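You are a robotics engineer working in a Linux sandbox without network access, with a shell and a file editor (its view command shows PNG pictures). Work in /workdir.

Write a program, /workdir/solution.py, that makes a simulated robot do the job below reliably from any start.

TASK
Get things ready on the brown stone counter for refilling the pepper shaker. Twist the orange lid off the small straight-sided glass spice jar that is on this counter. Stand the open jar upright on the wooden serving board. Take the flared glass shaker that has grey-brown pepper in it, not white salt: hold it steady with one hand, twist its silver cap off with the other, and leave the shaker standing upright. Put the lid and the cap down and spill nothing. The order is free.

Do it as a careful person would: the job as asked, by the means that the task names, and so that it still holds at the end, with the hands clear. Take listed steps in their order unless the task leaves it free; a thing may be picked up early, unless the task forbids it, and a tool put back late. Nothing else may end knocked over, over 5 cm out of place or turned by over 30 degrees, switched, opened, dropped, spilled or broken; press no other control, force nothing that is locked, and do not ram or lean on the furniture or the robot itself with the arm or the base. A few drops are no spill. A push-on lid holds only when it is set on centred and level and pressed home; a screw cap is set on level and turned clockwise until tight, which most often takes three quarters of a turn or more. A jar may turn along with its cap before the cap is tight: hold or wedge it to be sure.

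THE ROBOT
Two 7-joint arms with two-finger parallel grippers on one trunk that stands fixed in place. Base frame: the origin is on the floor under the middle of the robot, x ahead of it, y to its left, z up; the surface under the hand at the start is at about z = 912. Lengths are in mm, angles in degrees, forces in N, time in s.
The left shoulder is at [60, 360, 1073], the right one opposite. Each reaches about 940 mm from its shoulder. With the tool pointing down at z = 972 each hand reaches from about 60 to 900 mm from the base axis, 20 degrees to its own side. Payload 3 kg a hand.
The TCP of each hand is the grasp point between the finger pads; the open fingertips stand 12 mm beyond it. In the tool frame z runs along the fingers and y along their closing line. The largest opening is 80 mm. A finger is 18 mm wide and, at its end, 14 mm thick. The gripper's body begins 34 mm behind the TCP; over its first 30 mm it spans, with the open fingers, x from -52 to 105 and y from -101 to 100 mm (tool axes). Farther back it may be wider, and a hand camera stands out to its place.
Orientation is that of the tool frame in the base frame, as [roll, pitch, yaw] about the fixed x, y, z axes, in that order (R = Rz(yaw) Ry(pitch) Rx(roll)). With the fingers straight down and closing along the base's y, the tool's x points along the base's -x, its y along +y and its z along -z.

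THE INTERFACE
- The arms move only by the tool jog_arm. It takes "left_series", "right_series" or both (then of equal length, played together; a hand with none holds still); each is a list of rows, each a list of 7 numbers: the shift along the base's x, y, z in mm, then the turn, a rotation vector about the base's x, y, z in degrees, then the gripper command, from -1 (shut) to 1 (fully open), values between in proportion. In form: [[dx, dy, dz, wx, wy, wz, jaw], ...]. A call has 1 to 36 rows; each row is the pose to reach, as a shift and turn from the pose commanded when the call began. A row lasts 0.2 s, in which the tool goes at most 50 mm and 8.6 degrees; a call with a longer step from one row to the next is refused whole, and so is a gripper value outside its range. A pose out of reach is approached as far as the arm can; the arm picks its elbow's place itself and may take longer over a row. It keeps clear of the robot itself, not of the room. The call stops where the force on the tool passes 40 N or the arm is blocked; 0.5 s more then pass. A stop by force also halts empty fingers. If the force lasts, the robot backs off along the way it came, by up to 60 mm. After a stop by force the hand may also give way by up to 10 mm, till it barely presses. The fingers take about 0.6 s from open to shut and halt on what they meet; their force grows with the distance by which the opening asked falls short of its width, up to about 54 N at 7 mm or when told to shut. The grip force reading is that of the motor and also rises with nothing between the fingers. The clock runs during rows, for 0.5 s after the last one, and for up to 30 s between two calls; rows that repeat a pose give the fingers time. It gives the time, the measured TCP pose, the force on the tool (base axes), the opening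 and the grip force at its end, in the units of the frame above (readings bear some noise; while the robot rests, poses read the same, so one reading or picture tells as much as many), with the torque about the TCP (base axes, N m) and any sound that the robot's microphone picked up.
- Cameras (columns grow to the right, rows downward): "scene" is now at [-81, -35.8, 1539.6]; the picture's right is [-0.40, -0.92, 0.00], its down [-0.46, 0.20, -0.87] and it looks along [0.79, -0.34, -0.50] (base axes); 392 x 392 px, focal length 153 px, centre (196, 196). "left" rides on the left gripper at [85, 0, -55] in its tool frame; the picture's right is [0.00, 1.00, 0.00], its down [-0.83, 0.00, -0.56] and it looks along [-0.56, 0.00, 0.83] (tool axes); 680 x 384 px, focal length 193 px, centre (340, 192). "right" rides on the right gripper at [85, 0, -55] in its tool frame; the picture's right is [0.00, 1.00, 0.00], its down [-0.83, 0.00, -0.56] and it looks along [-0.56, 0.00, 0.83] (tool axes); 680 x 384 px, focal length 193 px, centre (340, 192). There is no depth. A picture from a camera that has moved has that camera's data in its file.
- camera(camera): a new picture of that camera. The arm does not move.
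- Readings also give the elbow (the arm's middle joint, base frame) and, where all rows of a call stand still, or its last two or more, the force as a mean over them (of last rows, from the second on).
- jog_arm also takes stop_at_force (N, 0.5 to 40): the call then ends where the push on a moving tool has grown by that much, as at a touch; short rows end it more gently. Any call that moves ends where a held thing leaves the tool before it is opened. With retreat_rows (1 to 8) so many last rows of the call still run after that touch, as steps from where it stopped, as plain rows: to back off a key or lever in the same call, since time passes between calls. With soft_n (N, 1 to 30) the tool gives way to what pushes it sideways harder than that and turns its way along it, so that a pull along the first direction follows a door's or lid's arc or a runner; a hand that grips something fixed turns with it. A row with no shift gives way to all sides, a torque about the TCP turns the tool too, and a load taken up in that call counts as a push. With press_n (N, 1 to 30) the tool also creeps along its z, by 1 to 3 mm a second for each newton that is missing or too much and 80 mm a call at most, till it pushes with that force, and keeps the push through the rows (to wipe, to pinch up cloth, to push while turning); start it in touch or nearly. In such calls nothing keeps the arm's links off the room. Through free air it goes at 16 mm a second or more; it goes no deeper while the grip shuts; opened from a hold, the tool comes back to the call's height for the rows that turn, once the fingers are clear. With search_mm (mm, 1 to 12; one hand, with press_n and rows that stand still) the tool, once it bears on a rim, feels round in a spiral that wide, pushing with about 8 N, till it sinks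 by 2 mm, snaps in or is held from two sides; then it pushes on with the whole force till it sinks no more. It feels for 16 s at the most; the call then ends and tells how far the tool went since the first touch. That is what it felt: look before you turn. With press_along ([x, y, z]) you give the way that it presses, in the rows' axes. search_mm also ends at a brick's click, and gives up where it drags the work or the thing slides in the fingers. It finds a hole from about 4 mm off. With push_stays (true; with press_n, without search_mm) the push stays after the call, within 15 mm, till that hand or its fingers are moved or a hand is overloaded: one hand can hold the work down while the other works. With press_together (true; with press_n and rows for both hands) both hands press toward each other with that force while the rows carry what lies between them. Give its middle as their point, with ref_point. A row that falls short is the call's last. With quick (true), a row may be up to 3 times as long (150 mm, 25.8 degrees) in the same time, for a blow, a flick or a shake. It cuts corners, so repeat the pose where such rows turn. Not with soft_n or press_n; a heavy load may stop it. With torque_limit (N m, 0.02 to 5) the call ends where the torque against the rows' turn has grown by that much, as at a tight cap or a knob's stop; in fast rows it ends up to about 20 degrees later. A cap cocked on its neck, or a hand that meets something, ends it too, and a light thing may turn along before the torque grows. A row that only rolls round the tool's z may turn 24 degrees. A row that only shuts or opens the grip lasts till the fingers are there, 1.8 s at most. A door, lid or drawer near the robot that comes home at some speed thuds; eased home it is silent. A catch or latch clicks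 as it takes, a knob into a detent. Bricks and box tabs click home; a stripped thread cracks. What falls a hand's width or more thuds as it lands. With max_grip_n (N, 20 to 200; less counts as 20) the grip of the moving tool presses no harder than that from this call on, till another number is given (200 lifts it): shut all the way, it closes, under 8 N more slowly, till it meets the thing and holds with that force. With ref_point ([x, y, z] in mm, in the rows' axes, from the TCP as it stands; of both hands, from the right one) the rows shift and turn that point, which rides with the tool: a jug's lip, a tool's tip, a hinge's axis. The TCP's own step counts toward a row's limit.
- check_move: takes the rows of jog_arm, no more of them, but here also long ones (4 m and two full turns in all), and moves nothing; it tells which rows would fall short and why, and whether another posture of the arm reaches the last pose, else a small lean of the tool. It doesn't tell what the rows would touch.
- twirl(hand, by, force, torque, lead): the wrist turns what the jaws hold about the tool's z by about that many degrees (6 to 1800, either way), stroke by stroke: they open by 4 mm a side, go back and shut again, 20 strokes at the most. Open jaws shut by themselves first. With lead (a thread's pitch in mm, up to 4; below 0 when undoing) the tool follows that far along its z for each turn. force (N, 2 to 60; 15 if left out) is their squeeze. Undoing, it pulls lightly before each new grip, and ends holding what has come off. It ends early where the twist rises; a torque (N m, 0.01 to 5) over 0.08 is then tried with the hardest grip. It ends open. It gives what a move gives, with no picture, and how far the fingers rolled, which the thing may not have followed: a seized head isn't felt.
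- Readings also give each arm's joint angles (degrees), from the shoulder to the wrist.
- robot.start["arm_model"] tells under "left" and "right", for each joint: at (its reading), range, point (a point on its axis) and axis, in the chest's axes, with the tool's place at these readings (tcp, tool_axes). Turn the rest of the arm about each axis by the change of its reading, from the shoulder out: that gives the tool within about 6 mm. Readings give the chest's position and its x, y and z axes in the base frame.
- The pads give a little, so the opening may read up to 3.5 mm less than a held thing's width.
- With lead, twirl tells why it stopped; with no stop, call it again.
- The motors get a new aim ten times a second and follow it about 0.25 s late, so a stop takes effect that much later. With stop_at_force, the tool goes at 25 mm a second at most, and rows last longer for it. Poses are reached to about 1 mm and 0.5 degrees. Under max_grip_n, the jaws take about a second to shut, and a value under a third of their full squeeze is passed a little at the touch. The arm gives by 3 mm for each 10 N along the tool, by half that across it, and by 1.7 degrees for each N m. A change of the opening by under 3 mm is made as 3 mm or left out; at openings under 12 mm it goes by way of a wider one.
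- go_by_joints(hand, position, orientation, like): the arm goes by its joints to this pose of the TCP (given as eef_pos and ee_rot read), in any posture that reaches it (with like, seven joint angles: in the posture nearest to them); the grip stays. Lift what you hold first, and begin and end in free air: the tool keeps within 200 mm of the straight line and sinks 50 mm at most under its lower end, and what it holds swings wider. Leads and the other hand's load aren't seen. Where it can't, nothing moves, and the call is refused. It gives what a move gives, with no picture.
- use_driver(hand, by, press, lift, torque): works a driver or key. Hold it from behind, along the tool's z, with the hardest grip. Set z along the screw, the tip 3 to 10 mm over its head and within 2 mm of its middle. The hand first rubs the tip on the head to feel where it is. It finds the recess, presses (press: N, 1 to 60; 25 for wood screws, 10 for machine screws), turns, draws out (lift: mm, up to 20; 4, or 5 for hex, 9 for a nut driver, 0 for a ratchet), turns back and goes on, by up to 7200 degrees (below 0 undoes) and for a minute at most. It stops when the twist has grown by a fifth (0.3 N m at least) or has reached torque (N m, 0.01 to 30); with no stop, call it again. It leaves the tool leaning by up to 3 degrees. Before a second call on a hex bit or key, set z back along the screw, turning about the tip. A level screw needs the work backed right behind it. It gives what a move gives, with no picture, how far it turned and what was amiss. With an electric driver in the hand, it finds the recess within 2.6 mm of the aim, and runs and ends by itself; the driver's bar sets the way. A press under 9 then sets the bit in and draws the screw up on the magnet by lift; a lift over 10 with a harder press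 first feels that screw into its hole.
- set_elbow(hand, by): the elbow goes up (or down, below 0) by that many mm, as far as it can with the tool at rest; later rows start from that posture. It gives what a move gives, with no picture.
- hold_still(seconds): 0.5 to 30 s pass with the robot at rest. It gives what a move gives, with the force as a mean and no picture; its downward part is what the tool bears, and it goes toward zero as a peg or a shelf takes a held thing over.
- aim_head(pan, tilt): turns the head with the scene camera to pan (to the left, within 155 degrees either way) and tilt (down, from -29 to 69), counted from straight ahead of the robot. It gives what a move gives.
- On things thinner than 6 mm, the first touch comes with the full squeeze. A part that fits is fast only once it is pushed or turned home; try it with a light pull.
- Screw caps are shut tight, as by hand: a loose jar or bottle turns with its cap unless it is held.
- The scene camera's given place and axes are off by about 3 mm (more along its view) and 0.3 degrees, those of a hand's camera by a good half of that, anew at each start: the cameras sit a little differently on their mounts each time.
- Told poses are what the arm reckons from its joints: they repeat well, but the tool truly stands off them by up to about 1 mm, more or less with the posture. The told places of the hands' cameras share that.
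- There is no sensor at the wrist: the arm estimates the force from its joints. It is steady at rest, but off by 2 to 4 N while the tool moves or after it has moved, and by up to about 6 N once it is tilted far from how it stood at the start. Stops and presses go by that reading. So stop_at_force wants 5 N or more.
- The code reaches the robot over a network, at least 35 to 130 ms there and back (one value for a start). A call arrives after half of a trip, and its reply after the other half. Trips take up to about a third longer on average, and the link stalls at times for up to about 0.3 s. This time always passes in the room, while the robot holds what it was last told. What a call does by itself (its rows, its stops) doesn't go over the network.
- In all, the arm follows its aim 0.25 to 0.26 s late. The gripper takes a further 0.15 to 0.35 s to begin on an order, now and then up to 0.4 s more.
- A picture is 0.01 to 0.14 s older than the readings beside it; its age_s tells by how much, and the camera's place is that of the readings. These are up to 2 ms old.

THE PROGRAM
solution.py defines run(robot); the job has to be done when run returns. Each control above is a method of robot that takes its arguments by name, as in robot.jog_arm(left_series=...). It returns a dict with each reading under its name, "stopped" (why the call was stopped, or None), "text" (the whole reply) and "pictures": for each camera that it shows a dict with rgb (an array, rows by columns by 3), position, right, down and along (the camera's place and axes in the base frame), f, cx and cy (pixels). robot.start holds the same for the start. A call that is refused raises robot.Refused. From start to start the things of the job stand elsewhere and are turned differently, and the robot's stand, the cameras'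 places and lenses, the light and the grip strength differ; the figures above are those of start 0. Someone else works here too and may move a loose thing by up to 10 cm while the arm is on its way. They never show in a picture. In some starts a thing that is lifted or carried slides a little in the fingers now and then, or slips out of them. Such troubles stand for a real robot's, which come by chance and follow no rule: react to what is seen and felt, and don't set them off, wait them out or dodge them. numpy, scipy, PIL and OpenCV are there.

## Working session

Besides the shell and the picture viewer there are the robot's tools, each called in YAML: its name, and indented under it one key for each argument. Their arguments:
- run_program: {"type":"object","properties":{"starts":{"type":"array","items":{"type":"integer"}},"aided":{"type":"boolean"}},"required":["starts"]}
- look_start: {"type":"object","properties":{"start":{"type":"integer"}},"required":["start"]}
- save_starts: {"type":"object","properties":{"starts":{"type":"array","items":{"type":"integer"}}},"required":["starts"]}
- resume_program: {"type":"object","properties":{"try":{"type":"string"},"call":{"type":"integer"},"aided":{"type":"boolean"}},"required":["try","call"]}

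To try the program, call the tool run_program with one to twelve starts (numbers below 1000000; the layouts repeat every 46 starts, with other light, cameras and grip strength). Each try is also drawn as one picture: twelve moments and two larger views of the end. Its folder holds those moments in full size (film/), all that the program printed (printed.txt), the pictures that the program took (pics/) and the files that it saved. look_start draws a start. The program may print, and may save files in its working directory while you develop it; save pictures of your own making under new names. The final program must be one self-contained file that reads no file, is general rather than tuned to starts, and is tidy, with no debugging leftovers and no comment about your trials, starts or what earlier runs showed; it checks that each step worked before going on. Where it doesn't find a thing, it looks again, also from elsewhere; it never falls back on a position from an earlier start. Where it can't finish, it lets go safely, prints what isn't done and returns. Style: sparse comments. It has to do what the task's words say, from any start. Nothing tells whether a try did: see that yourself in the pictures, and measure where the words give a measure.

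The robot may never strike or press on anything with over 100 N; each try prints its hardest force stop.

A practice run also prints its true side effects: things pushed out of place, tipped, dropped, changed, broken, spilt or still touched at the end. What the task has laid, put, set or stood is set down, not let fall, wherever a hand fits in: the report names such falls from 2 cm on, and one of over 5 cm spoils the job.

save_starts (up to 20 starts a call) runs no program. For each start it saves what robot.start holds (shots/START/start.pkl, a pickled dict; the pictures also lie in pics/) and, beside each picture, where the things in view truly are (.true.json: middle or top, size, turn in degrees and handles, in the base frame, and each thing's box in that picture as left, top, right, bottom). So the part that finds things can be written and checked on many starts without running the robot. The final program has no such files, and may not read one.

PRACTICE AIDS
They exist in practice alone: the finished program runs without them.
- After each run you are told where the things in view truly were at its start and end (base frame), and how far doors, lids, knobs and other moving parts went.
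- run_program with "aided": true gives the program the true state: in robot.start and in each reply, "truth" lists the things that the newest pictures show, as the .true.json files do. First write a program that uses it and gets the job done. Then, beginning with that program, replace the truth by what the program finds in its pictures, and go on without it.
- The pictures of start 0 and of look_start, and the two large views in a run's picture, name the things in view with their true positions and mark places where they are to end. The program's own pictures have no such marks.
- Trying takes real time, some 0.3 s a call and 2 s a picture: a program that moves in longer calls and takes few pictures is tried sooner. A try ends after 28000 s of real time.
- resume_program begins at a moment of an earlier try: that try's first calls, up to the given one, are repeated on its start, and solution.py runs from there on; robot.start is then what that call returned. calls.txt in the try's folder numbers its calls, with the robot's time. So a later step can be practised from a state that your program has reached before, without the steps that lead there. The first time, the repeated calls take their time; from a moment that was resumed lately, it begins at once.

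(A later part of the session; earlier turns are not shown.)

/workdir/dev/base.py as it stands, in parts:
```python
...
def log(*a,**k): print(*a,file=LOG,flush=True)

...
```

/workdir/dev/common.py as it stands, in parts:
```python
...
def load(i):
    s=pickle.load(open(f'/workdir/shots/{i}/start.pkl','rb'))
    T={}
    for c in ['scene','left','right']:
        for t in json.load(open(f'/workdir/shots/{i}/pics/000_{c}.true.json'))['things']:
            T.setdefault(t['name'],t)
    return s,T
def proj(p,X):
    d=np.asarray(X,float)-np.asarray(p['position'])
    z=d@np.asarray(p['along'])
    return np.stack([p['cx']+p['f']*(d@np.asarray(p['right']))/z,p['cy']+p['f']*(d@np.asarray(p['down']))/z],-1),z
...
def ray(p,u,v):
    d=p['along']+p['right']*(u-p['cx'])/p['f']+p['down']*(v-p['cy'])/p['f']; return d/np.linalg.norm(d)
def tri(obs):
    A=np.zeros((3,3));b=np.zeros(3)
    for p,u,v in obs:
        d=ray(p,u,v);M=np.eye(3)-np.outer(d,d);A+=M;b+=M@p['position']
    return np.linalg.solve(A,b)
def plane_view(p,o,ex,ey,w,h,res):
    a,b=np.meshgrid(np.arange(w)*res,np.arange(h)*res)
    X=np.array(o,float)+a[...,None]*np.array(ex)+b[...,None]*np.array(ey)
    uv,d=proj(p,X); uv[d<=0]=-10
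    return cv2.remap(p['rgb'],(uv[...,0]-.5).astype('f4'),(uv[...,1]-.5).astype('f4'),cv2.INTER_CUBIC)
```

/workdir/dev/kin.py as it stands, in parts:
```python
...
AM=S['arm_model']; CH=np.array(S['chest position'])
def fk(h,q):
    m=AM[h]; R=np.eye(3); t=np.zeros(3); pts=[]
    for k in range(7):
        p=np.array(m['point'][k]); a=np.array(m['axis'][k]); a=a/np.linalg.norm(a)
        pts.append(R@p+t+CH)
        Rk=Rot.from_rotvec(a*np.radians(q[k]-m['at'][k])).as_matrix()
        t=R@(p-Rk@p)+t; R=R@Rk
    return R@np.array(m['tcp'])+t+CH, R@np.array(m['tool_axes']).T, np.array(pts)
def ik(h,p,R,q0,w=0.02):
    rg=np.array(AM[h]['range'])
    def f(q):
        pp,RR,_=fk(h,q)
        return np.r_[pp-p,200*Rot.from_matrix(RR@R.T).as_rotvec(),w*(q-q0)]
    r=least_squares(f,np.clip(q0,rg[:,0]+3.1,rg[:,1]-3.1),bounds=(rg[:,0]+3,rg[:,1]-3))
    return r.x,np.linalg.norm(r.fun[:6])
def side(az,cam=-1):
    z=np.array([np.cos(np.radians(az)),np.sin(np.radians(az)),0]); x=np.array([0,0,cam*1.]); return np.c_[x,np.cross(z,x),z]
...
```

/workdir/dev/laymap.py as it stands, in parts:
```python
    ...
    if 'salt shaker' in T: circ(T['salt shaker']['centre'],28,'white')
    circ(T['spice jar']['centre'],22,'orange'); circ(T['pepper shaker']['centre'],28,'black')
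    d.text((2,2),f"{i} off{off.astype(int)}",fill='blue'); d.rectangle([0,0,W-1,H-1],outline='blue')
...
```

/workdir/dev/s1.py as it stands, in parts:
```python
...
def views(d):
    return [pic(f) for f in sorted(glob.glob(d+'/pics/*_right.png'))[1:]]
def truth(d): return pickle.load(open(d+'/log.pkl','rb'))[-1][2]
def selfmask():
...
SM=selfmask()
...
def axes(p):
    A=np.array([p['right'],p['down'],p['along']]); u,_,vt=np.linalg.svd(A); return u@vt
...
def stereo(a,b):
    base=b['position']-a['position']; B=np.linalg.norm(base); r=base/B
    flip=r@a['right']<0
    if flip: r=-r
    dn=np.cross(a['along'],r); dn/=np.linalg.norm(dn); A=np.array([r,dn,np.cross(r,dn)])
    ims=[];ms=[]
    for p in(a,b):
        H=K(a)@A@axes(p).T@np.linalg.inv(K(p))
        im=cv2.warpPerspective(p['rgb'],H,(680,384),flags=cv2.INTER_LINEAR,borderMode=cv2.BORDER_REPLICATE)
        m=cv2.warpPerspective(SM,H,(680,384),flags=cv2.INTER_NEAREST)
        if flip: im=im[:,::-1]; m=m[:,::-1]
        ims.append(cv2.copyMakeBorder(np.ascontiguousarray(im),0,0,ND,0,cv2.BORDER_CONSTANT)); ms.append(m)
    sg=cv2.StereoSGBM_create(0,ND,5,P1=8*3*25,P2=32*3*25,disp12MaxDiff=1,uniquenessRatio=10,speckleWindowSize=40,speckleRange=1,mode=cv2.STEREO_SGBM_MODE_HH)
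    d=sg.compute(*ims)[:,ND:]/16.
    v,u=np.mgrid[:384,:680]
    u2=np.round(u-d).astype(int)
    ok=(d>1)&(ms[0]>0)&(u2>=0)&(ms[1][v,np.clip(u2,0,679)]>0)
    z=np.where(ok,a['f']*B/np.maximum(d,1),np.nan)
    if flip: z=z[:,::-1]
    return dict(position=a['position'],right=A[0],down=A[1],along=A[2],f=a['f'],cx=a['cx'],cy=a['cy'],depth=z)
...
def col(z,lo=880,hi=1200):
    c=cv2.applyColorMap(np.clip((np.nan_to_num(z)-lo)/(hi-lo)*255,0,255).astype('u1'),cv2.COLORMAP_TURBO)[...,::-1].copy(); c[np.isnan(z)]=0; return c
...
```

View /workdir/dev/m1.png

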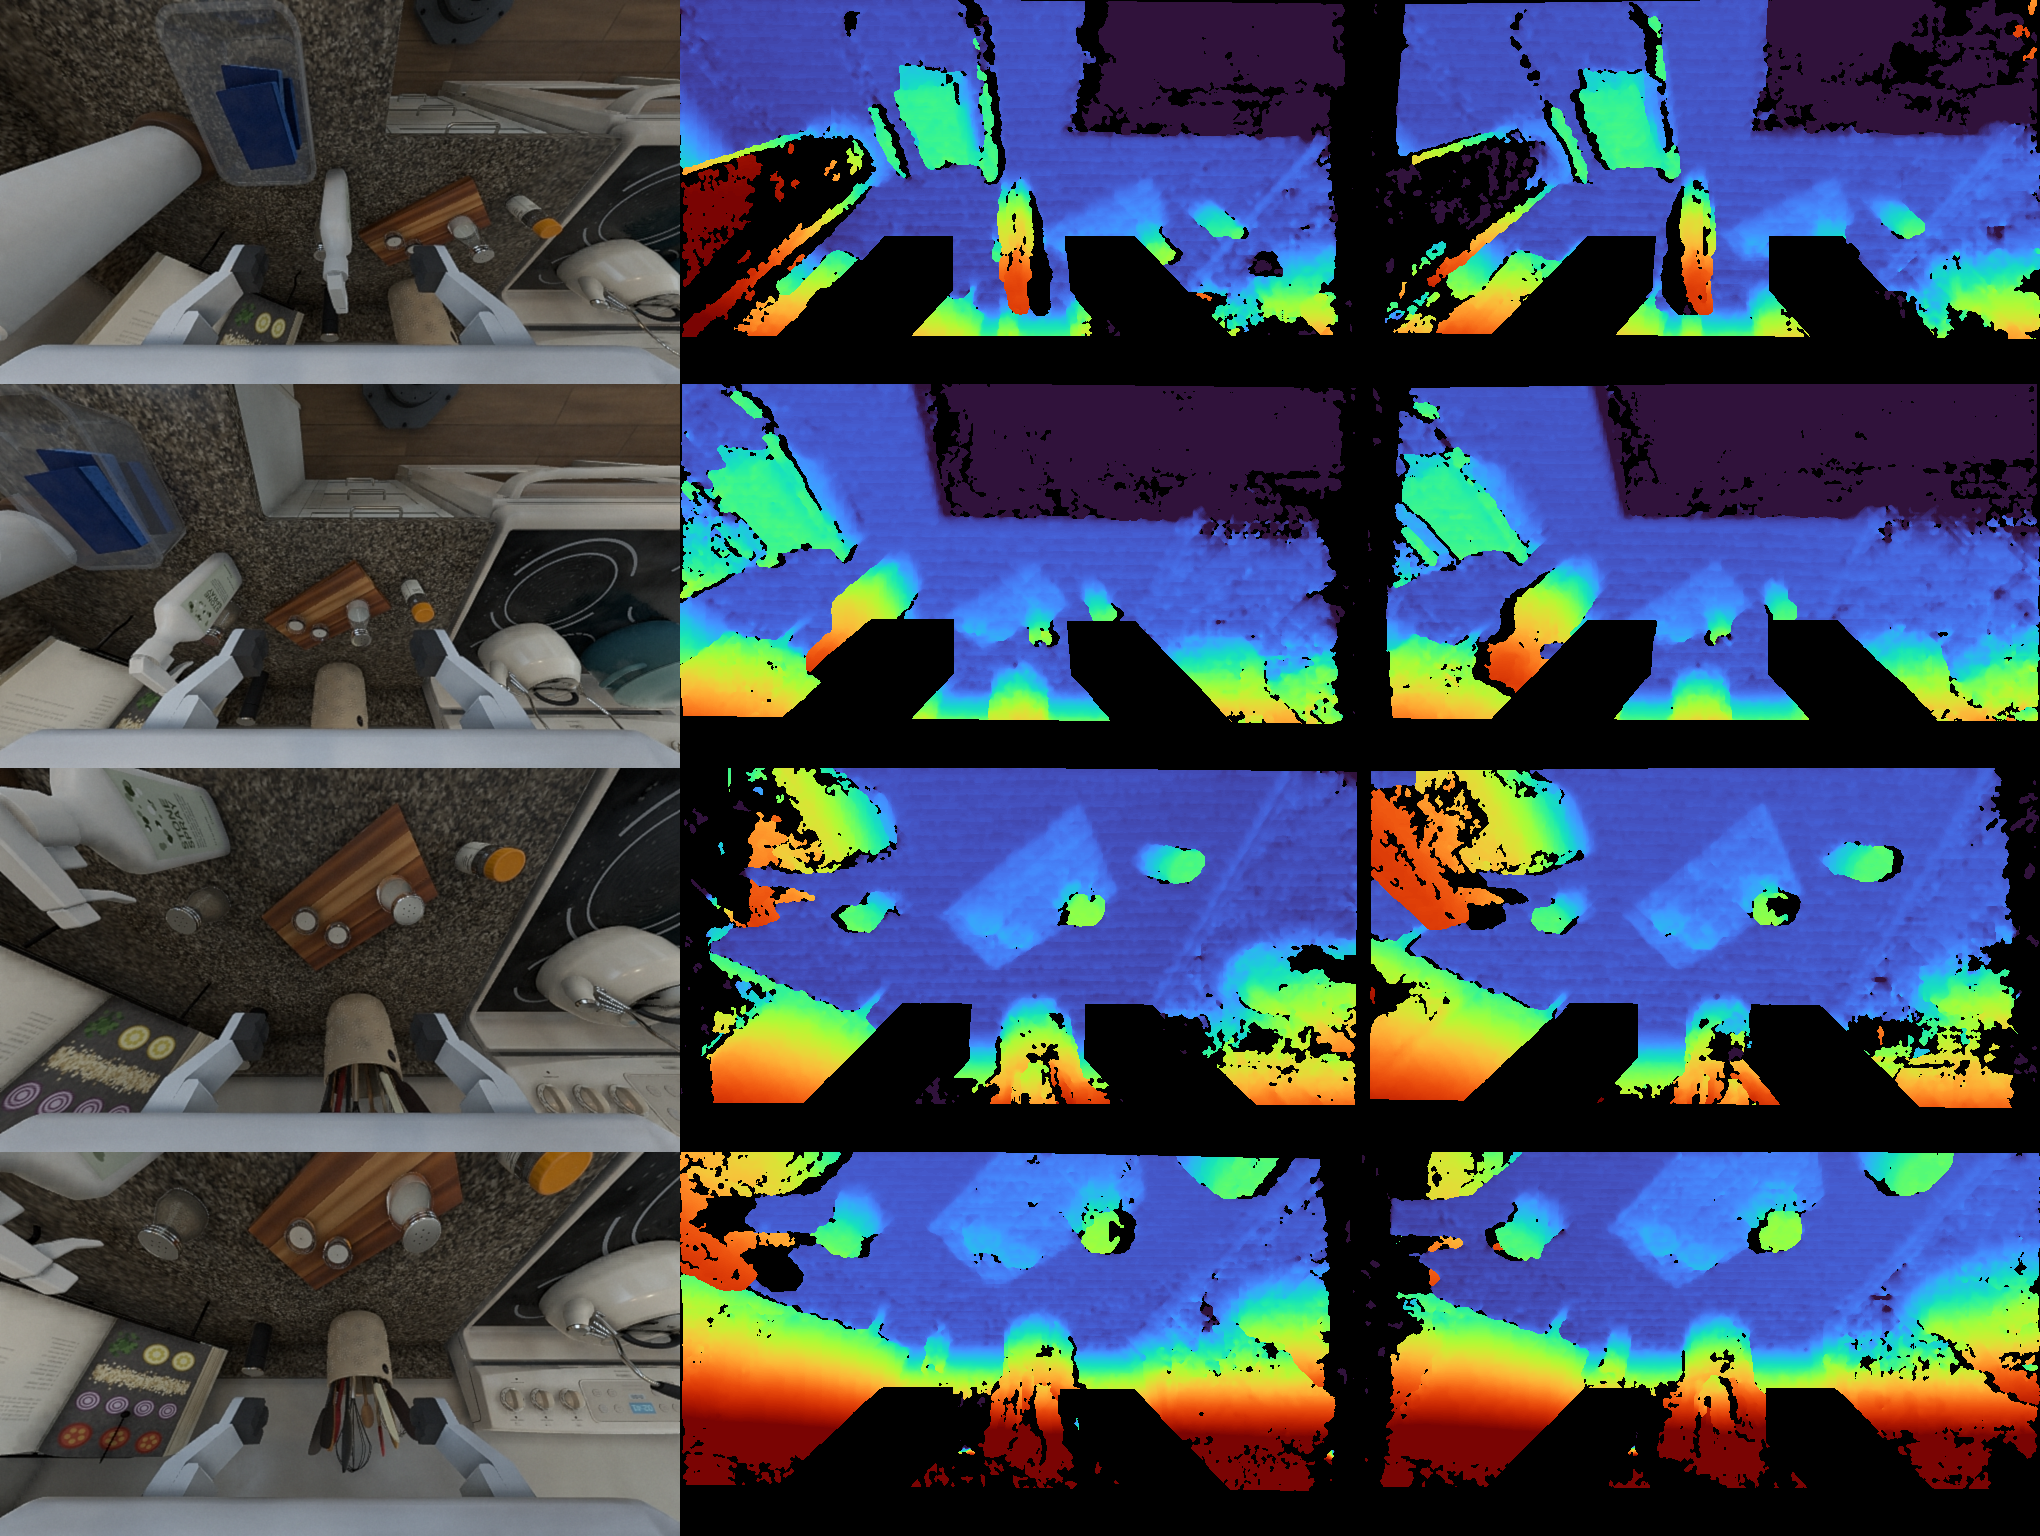

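```bash
cd /workdir/dev; sed -i 's/mode=cv2.STEREO_SGBM_MODE_HH/mode=cv2.STEREO_SGBM_MODE_SGBM_3WAY/' s1.py; cat > s2.py <<'E'
from s1 import *
from scipy import ndimage as ni
C=8.;O=np.array([150,-950,916.]);N=(115,155,42)
G=(np.stack(np.meshgrid(*[np.arange(n) for n in N],indexing='ij'),-1)*C+O).astype('f4').reshape(-1,3)
def fuse(V):
    hit=np.zeros(len(G),'f4');free=hit.copy(); Ds=[]
    for i in range(len(V)):
        for j in(i-1,i+1):
            if not 0<=j<len(V): continue
            b=V[j]['position']-V[i]['position']
            if abs(b@V[i]['right'])<.97*np.linalg.norm(b) or V[i]['along']@V[j]['along']<.99: continue
            D=stereo(V[i],V[j]); Ds.append(D)
            q=(G-D['position'].astype('f4'))@np.array([D['right'],D['down'],D['along']],'f4').T
            z=np.maximum(q[:,2],1); u=(q[:,0]/z*D['f']+D['cx']);v=(q[:,1]/z*D['f']+D['cy'])
            k=np.flatnonzero((z>90)&(u>=0)&(u<680)&(v>=0)&(v<384))
            d=D['depth'].astype('f4')[v[k].astype(int),u[k].astype(int)]-z[k]
            tol=5+z[k]**2/(193*50)*.4
            free[k]+=d>tol; hit[k]+=abs(d)<=tol
    return hit.reshape(N),free.reshape(N),Ds
def top(occ):
    return np.where(occ.any(2),O[2]+C*(N[2]-1-np.argmax(occ[...,::-1],2)),np.nan)
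if __name__=='__main__':
  rows=[]
  for s in sys.argv[1:]:
    V=views('../runs/010_start'+s); t=time.time(); hit,free,Ds=fuse(V); print(time.time()-t)
    pickle.dump((hit,free),open(f'/tmp/f{s}.pkl','wb'))
    occ=(hit>=2)&(hit>free*.6); unk=(free<2)&~occ
    ims=[col(top(occ),900,1250),col(top(occ[...,:30]|unk[...,:30]) if 0 else top(occ|unk),900,1250)]
    for k in(13,27):
        a=np.zeros(N[:2]+(3,),'u1'); a[occ[...,k]]=255; a[unk[...,k]]=90; ims.append(a)
    rows.append(np.hstack([cv2.resize(a[::-1,::-1],None,fx=3,fy=3,interpolation=cv2.INTER_NEAREST) for a in ims]))
  Image.fromarray(np.vstack(rows)).save('m1.png')
E
python3 s2.py 49 35 11 40
```

```text
19.606178045272827
20.16366457939148
17.793596506118774
18.59761643409729
```

View /workdir/dev/m1.png

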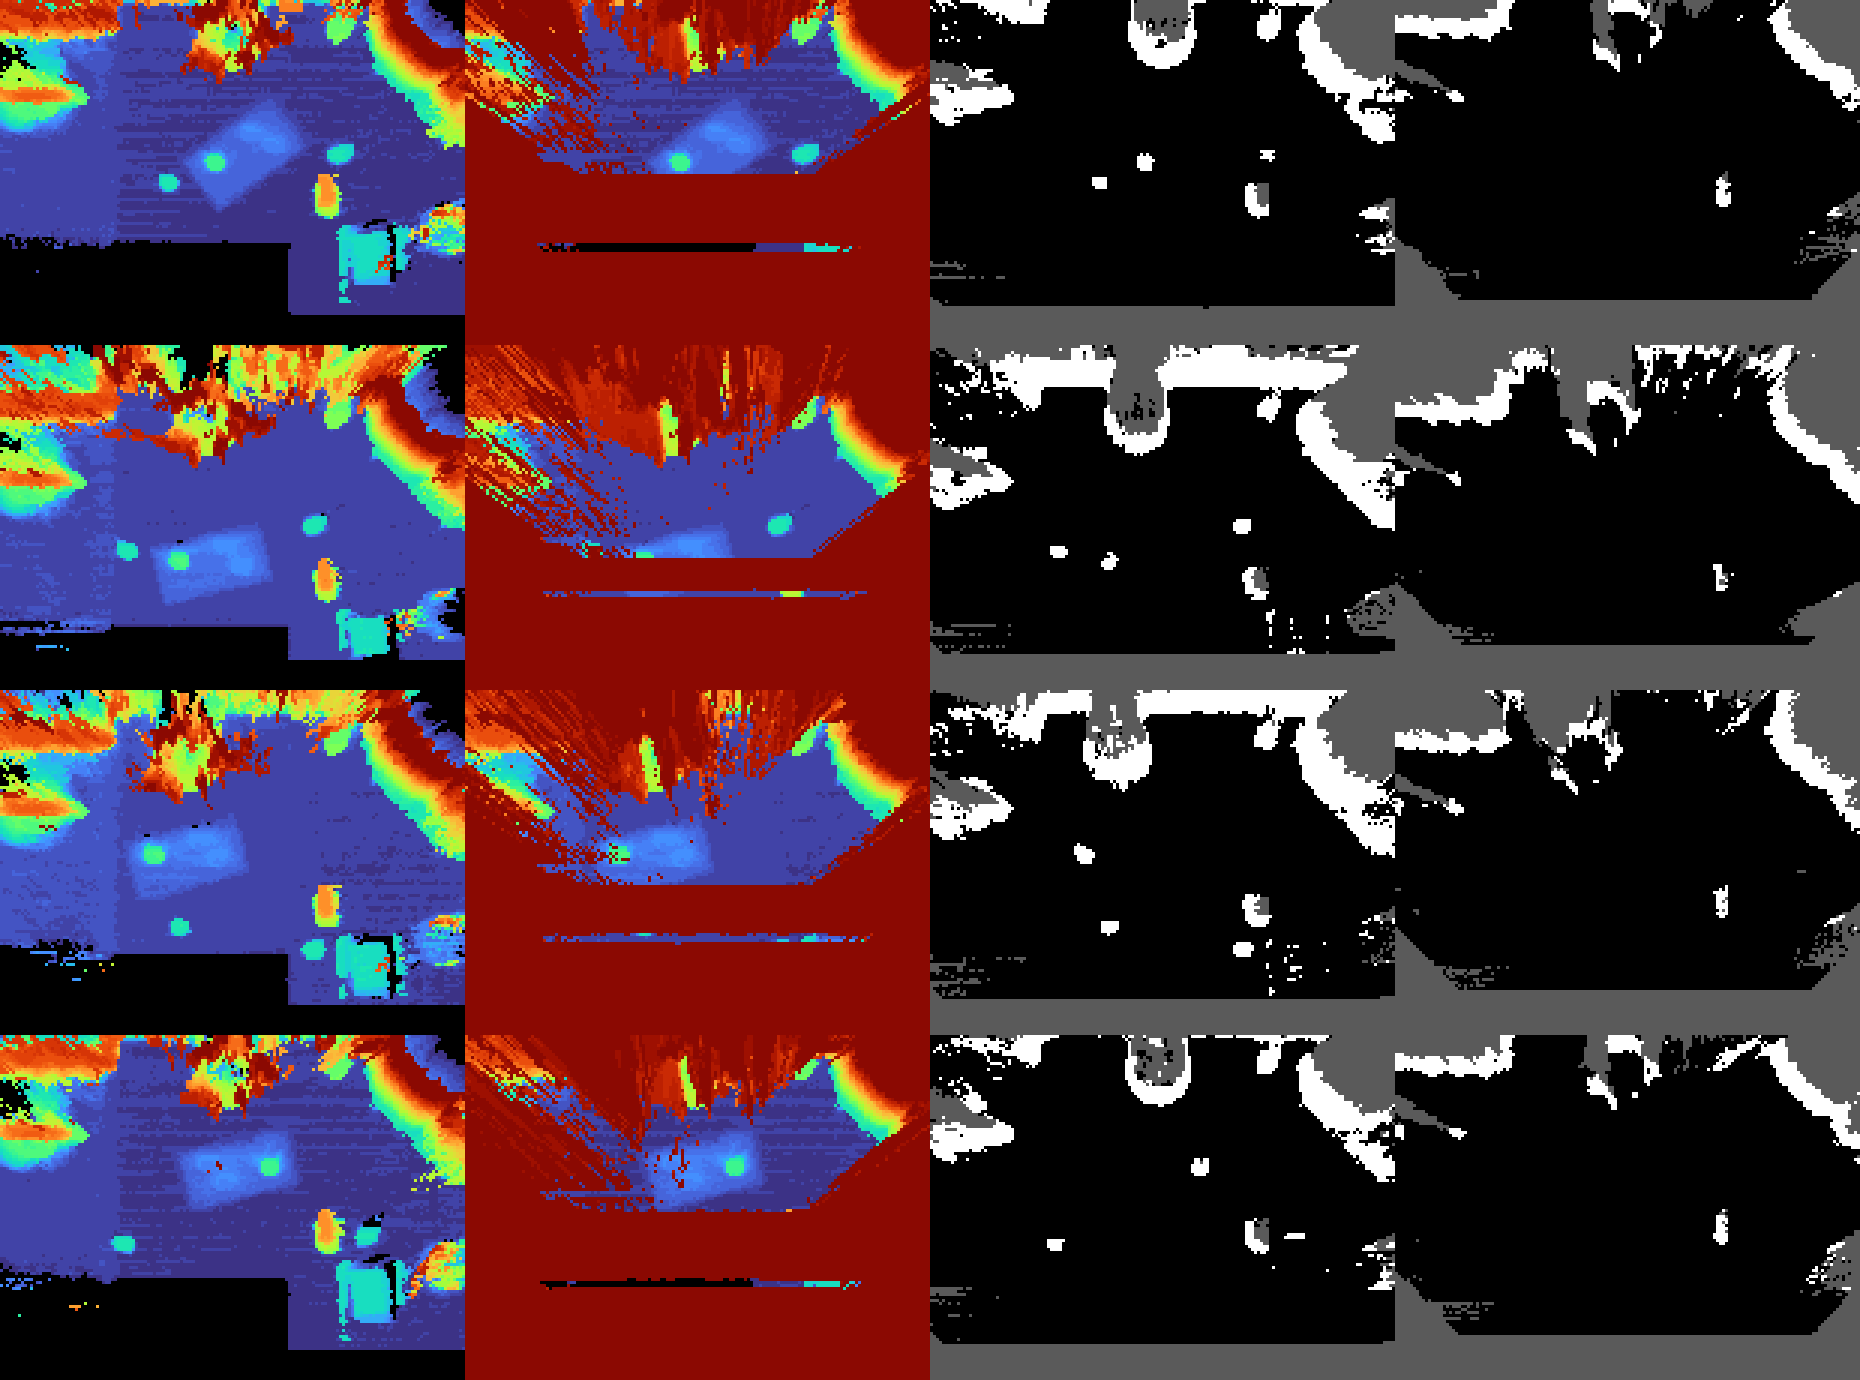

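```bash
cd /workdir/dev; cat > c1.py <<'E'
from s1 import *
rows=[]
for d in ['010_start49','010_start35','010_start11','010_start40','010_start39','007_start7','007_start4','007_start5']:
    V=views('../runs/'+d); T=pickle.load(open('../runs/'+d+'/log.pkl','rb'))
    c=[t[2]['pepper shaker']['centre'] for t in T if 'pepper shaker' in t[2]][0]; c=np.array([c[0],c[1],1014.])
    sc=[]
    for p in V:
        uv,z=proj(p,c); u,v=uv.astype(int)
        if z>0 and 15<u<665 and 15<v<380 and SM[v,u]: sc.append((np.linalg.norm(p['position']-c),len(sc),p))
    sc.sort(key=lambda t:t[0]); idx=np.linspace(0,len(sc)*.7,9).astype(int) if d[1]=='1' else range(9)
    o=[]
    for i in idx:
        im=plane_view(sc[i][2],c+[50,50,0],[0,-1,0],[-1,0,0],200,200,.5)
        im=np.clip(im*1.3,0,255).astype('u1'); cv2.circle(im,(100,100),1,(255,0,0)); cv2.putText(im,'%d'%sc[i][0],(2,12),0,.45,(255,255,0)); o.append(im)
    rows.append(np.hstack(o))
Image.fromarray(np.vstack(rows)).save('m1.png')
E
python3 c1.py
```

```text
(no output)
```

View /workdir/dev/m1.png

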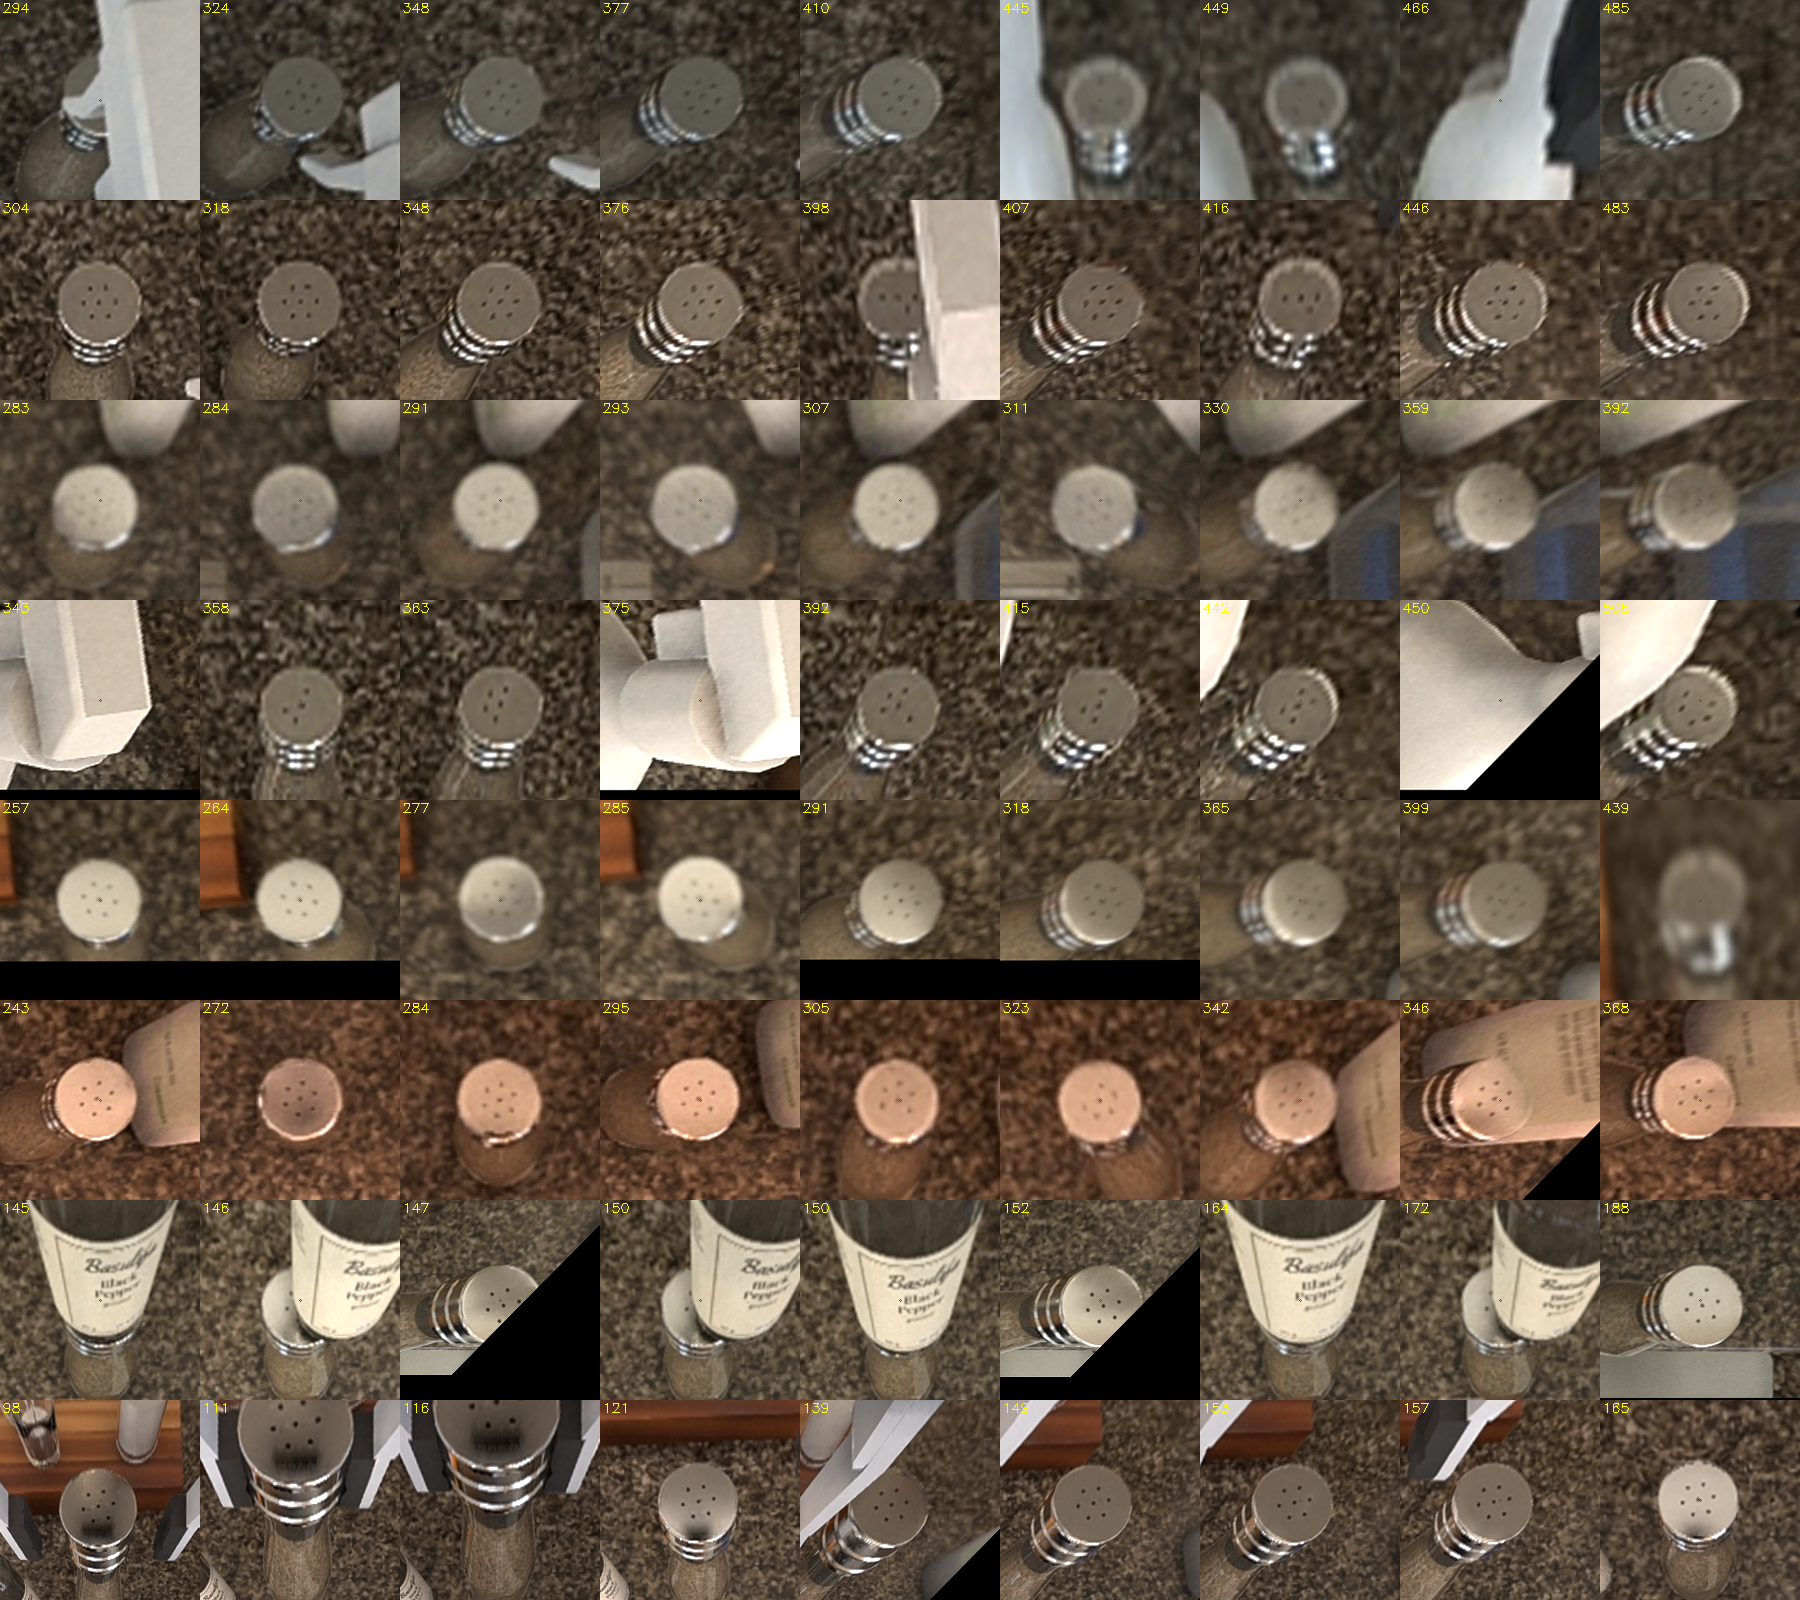

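```bash
cd /workdir/dev; cat > c2.py <<'E'
from s1 import *
o=[]
for s in '49 35 11 40 39 14'.split():
    V=views('../runs/010_start'+s); A=np.array([p['rgb'] for p in V],'f4')
    m=np.median(A,0); sd=np.median(abs(A-m).sum(-1),0); mx=np.percentile(A,90,axis=0)
    f=lambda a:cv2.resize(np.clip(a[220:350,170:300],0,255).astype('u1'),None,fx=2.5,fy=2.5,interpolation=cv2.INTER_CUBIC)
    o.append(np.vstack([f(m*1.3),f(np.dstack([sd*5]*3)),f(mx)]))
Image.fromarray(np.hstack(o)).save('m1.png')
E
python3 c2.py
```

```text
(no output)
```

View /workdir/dev/m1.png

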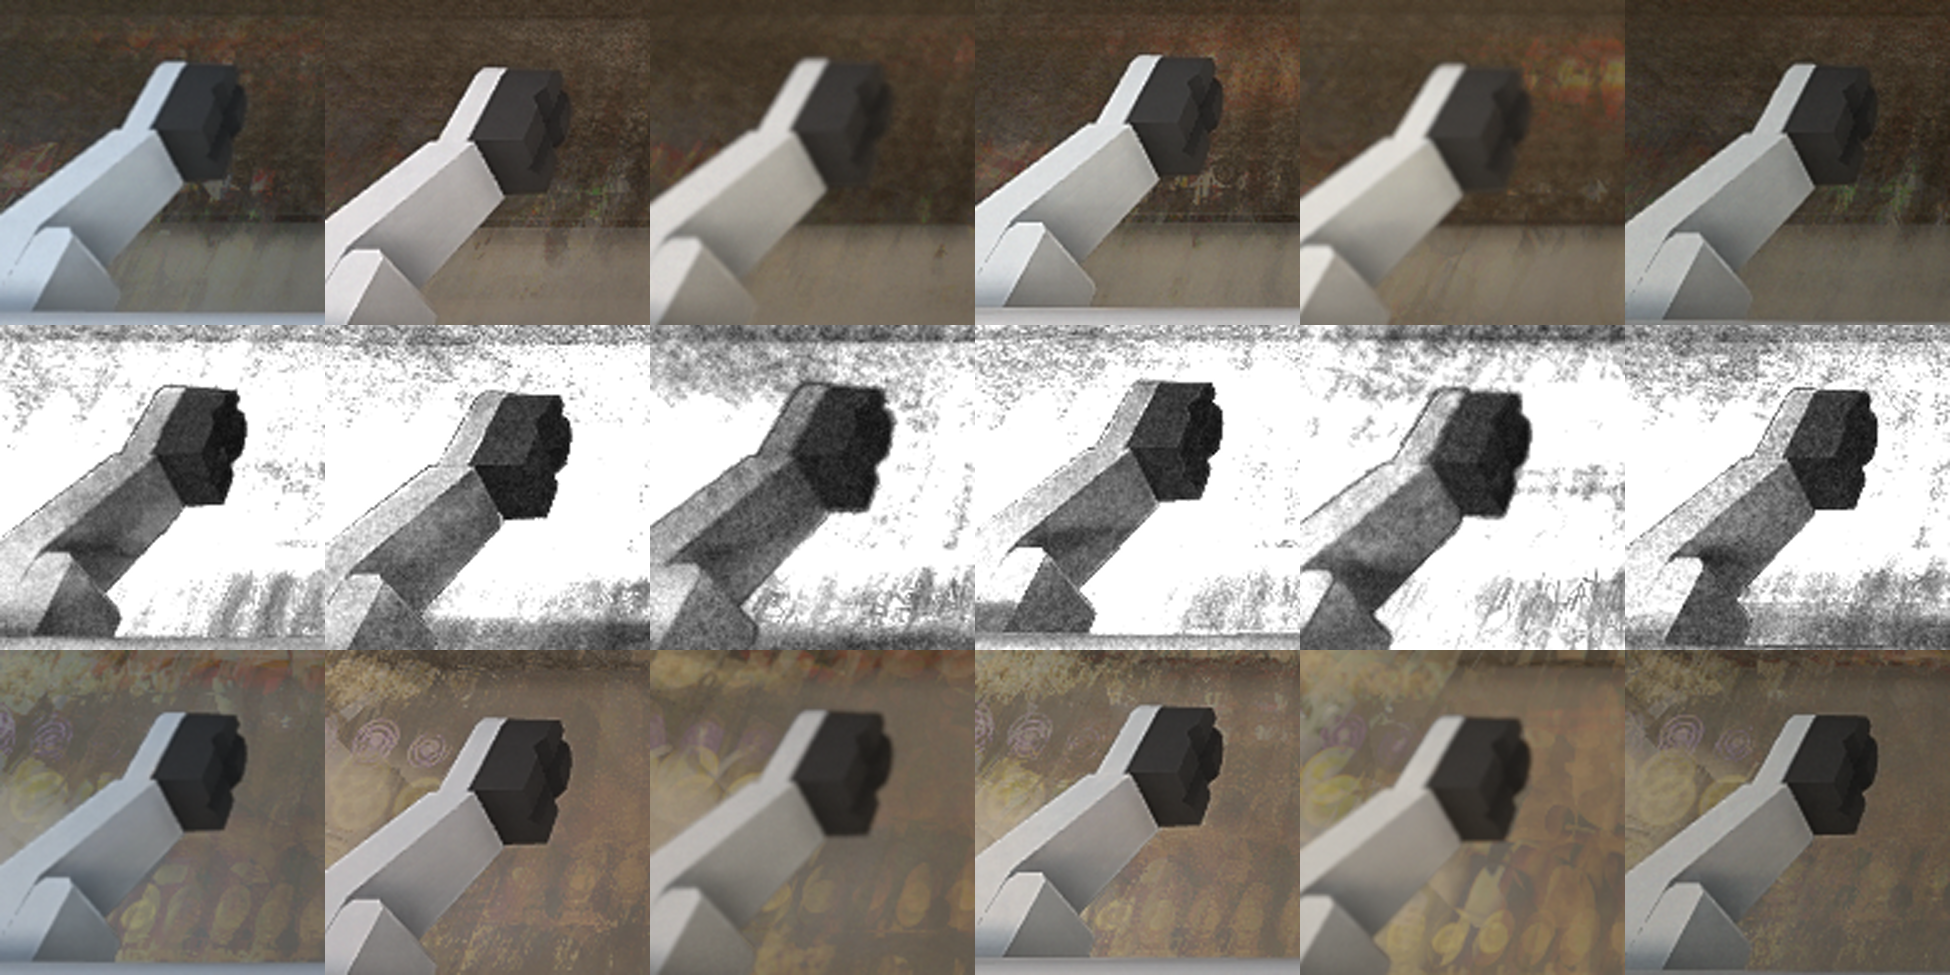

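```bash
cd /workdir/dev; cat > c3.py <<'E'
from s1 import *
from scipy import ndimage as ni
from scipy.spatial.transform import Rotation as Rot
def corners(rgb):
    g=cv2.GaussianBlur(rgb.astype('f4').mean(2),(0,0),.8); out=[]
    t=np.linspace(.15,.9,12)[:,None]
    sh=np.stack(np.meshgrid(np.arange(-12,12,.125),np.arange(-12,12,.125)),-1).reshape(-1,1,2)
    for s in(1,-1):
        sc=0
        for e in((11.6,-26.5),(11.2,20.2)):
            e=np.array(e); n=np.array([abs(e[1]),-e[0]*np.sign(e[1])])/np.hypot(*e)
            f=lambda q:ni.map_coordinates(g,[q[...,1]-.5,340+s*(q[...,0]-340)-.5],order=1)
            q=sh+[232,272]+t*e
            sc=sc+np.sqrt(np.maximum((f(q-1.2*n)-f(q+1.2*n)).mean(1),0))
        c=sh[sc.argmax(),0]+[232,272]; out.append([340+s*(c[0]-340),c[1]])
    return np.array(out)
def offset(p,R,tcp,M=np.array([9,47.,-4.7])):
    c=corners(p['rgb']); A=np.zeros((3,3));b=np.zeros(3)
    for (u,v),s in zip(c,(-1,1)):
        d=ray(p,u,v);N=np.eye(3)-np.outer(d,d);A+=N;b+=N@(tcp+R@(M*[1,s,1]))
    return R.T@(np.linalg.solve(A,b)-p['position'])
if __name__=='__main__':
  np.set_printoptions(precision=2,suppress=True,linewidth=200)
  O=[]
  for i in range(50):
    s,T=load(i); p=s['pictures']['right']; p={k:np.array(v) for k,v in p.items()}
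    R=Rot.from_euler('xyz',s['right_ee_rot'],degrees=True).as_matrix(); tcp=np.array(s['right_eef_pos'])
    o=offset(p,R,tcp); O.append(o)
    if i<8: print(i,R.T@(p['position']-tcp),R.T@p['along'],corners(p['rgb']).ravel(),o)
  print(np.mean(O,0),np.std(O,0),np.abs(O).max(0))
  for d in sorted(glob.glob('../runs/010*')+glob.glob('../runs/007*')):
    V=views(d)[:10 if '007' in d else 40]; L=pickle.load(open(d+'/log.pkl','rb'))
    def RT(p):
        A=axes(p); T=np.array([[0,1,0],[-.8290,0,-.5592],[-.5592,0,.8290]]); R=A.T@T; return R,p['position']-R@[85,0,-55]
    os_=np.array([offset(p,*RT(p)) for p in V[::4]]); o=np.median(os_,0)
    c=np.array([t[2]['lid']['centre'] for t in L if 'lid' in t[2]][0])
    obs=[]
    for p in V:
        uv,z=proj(p,c); u,v=uv.astype(int)
        if not(30<u<650 and 25<v<300 and SM[v-20:v+20,u-25:u+25].all()) or np.linalg.norm(p['position']-c)>420: continue
        w=p['rgb'][v-25:v+25,u-30:u+30].astype('f4'); k=(w[...,0]-w[...,2])/(w.sum(2)+20); k2=w[...,0]-w[...,2]
        m=k2>.5*np.median(k2[22:28,27:33])+.5*np.median(k2); lab,n=ni.label(m); m=lab==lab[25,30]
        cy,cx=ni.center_of_mass(m)
        a=np.linspace(0,6.283,48); P=np.vstack([c+np.c_[19.5*np.cos(a),19.5*np.sin(a),0*a+h] for h in(-9,9)])
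        H=cv2.convexHull(proj(p,P)[0].astype('f4')); mo=cv2.moments(H)
        if abs(m.sum()/mo['m00']-1)>.2: continue
        obs.append((p,u-30+cx+.5-(mo['m10']/mo['m00']-uv[0]),v-25+cy+.5-(mo['m01']/mo['m00']-uv[1])))
    e=tri(obs)-c
    print(d[8:],len(obs),'err',e,'off',o*[-1,1,-1],'sum',e+o*[-1,1,-1],'sd',os_.std(0))
E
python3 c3.py; python3 - <<'E'
import sys; sys.path.insert(0,'/workdir/dev')
from kin import *
np.set_printoptions(precision=0,suppress=True,linewidth=200)
print(np.array(AM['left']['range']).T, np.array(AM['right']['range']).T)
for p in ([400,250,1200],[400,60,1060],[400,-70,1055],[550,-70,1055],[550,-120,1055]):
    q,e=ik('left',np.array(p,float),side(-90),np.array([10,-20,10,140,90,70,-150.]))
    _,_,pts=fk('left',q); 
    m=AM['left']; R=np.eye(3); ax=[]
    for k in range(7):
        a=np.array(m['axis'][k]); ax.append(R@a); R=R@Rot.from_rotvec(a*np.radians(q[k]-m['at'][k])).as_matrix()
    print(p,q,round(e,1),'elbow',pts[3],'wrist',pts[5],'j6 axis',ax[5]*100)
E
```

```text
0 [ 84.   -0.3 -55.3] [-0.56  0.    0.83] [227.25 269.62 451.88 269.62] [-2.59  0.41  2.  ]
1 [ 84.     0.01 -55.4 ] [-0.56 -0.    0.83] [231.62 268.   451.   267.88] [-1.55 -0.59  0.4 ]
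2 [ 85.1    1.05 -54.9 ] [-0.56  0.    0.83] [220.12 274.75 458.5  275.25] [-6.14 -0.87  5.55]
3 [ 86.4   0.  -55. ] [-0.56  0.    0.83] [229.5  267.12 448.62 267.62] [-4.    0.45 -0.12]
4 [ 86.1   0.  -55.1] [-0.56 -0.    0.83] [225.5  270.62 450.75 271.38] [-4.52  0.89  2.11]
5 [ 86.5   0.3 -55.3] [-0.56 -0.    0.83] [234.25 269.88 449.88 270.62] [-1.9  -1.13  0.04]
6 [ 84.7   1.2 -54.9] [-0.56  0.    0.83] [225.12 274.12 457.12 274.  ] [-4.09 -1.64  4.17]
7 [ 86.1  -0.2 -55.1] [-0.56 -0.    0.83] [233.88 268.88 449.5  268.62] [-1.96 -0.54 -0.42]
[-2.72 -0.06  2.13] [1.73 1.16 1.85] [6.14 2.71 5.76]
007_start1 9 err [ 0.28  1.43 -2.55] off [ 2.69 -0.57  0.2 ] sum [ 2.96  0.87 -2.34] sd [0.03 0.01 0.01]
007_start3 4 err [-1.89 -0.28 -2.32] off [2.86 0.45 0.38] sum [ 0.96  0.17 -1.94] sd [0.01 0.   0.01]
007_start4 7 err [-2.7  -0.88 -0.26] off [ 3.55  0.82 -1.81] sum [ 0.85 -0.07 -2.07] sd [0.01 0.   0.01]
007_start5 8 err [ 1.15  1.68 -3.06] off [ 0.56 -0.87  0.52] sum [ 1.72  0.81 -2.54] sd [0.02 0.01 0.01]
007_start6 6 err [-2.34  1.21  1.89] off [ 4.61 -0.46 -3.93] sum [ 2.27  0.75 -2.04] sd [0. 0. 0.]
007_start7 6 err [ 0.41  1.15 -2.63] off [ 1.16 -0.72  0.87] sum [ 1.57  0.43 -1.76] sd [0.04 0.01 0.01]
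010_start11 9 err [-4.56  2.38  1.55] off [ 4.55 -0.9  -2.97] sum [-0.01  1.48 -1.41] sd [0.03 0.02 0.02]
010_start12 13 err [-1.72  1.17 -2.2 ] off [ 3.    1.22 -0.27] sum [ 1.28  2.39 -2.47] sd [0.02 0.02 0.02]
010_start14 11 err [ 1.58  2.81 -1.5 ] off [ 0.84 -1.35 -0.7 ] sum [ 2.42  1.46 -2.21] sd [0.02 0.01 0.02]
010_start26 12 err [-3.27 -2.27 -1.13] off [ 3.65  1.73 -1.28] sum [ 0.38 -0.54 -2.41] sd [0.02 0.01 0.02]
010_start33 10 err [-2.63 -1.66 -0.64] off [ 4.41  0.57 -1.98] sum [ 1.78 -1.1  -2.62] sd [0.02 0.01 0.01]
010_start34 21 err [0.22 0.66 0.7 ] off [ 2.72 -1.32 -3.45] sum [ 2.94 -0.66 -2.75] sd [0.02 0.02 0.02]
010_start35 18 err [-2.07  1.39  1.62] off [ 3.3  -1.37 -3.53] sum [ 1.23  0.03 -1.9 ] sd [0.01 0.01 0.01]
010_start39 7 err [-0.29 -0.08  1.91] off [ 3.47  1.53 -3.41] sum [ 3.18  1.45 -1.5 ] sd [0.02 0.02 0.01]
010_start40 9 err [-1.48 -0.52 -2.18] off [ 2.5  -0.52  0.01] sum [ 1.02 -1.04 -2.17] sd [0.02 0.02 0.02]
010_start49 12 err [ 3.36 -1.63 -2.37] off [0.15 0.39 0.41] sum [ 3.51 -1.25 -1.96] sd [0.02 0.01 0.02]
[[-164.  -99. -164.    6. -164.  -33. -209.]
 [ 164.   99.  164.  174.  164.  179.  119.]] [[-164.  -99. -164.    6. -164.  -33. -209.]
 [ 164.   99.  164.  174.  164.  179.  119.]]
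[400, 250, 1200] [  -4.  -30.  -14.  153.   76.  100. -123.] 0.0 elbow [ -32.  373. 1386.] wrist [ 326.  457. 1248.] j6 axis [-55.   0. -84.]
[400, 60, 1060] [  11.  -12.    7.  157.  105.   81. -146.] 0.0 elbow [  73.  347. 1399.] wrist [ 351.  267. 1133.] j6 axis [-83.   0. -56.]
[400, -70, 1055] [  19.   -1.   18.  145.  121.   69. -149.] 0.0 elbow [ 119.  313. 1391.] wrist [ 355.  137. 1131.] j6 axis [-86.   0. -51.]
[550, -70, 1055] [  14.   17.   14.  121.  109.   69. -142.] 0.0 elbow [ 219.  299. 1351.] wrist [ 496.  137. 1124.] j6 axis [-79.   0. -62.]
[550, -120, 1055] [  18.   21.   16.  115.  111.   64. -142.] 0.0 elbow [ 231.  281. 1340.] wrist [ 496.   87. 1125.] j6 axis [-79.   0. -61.]
```

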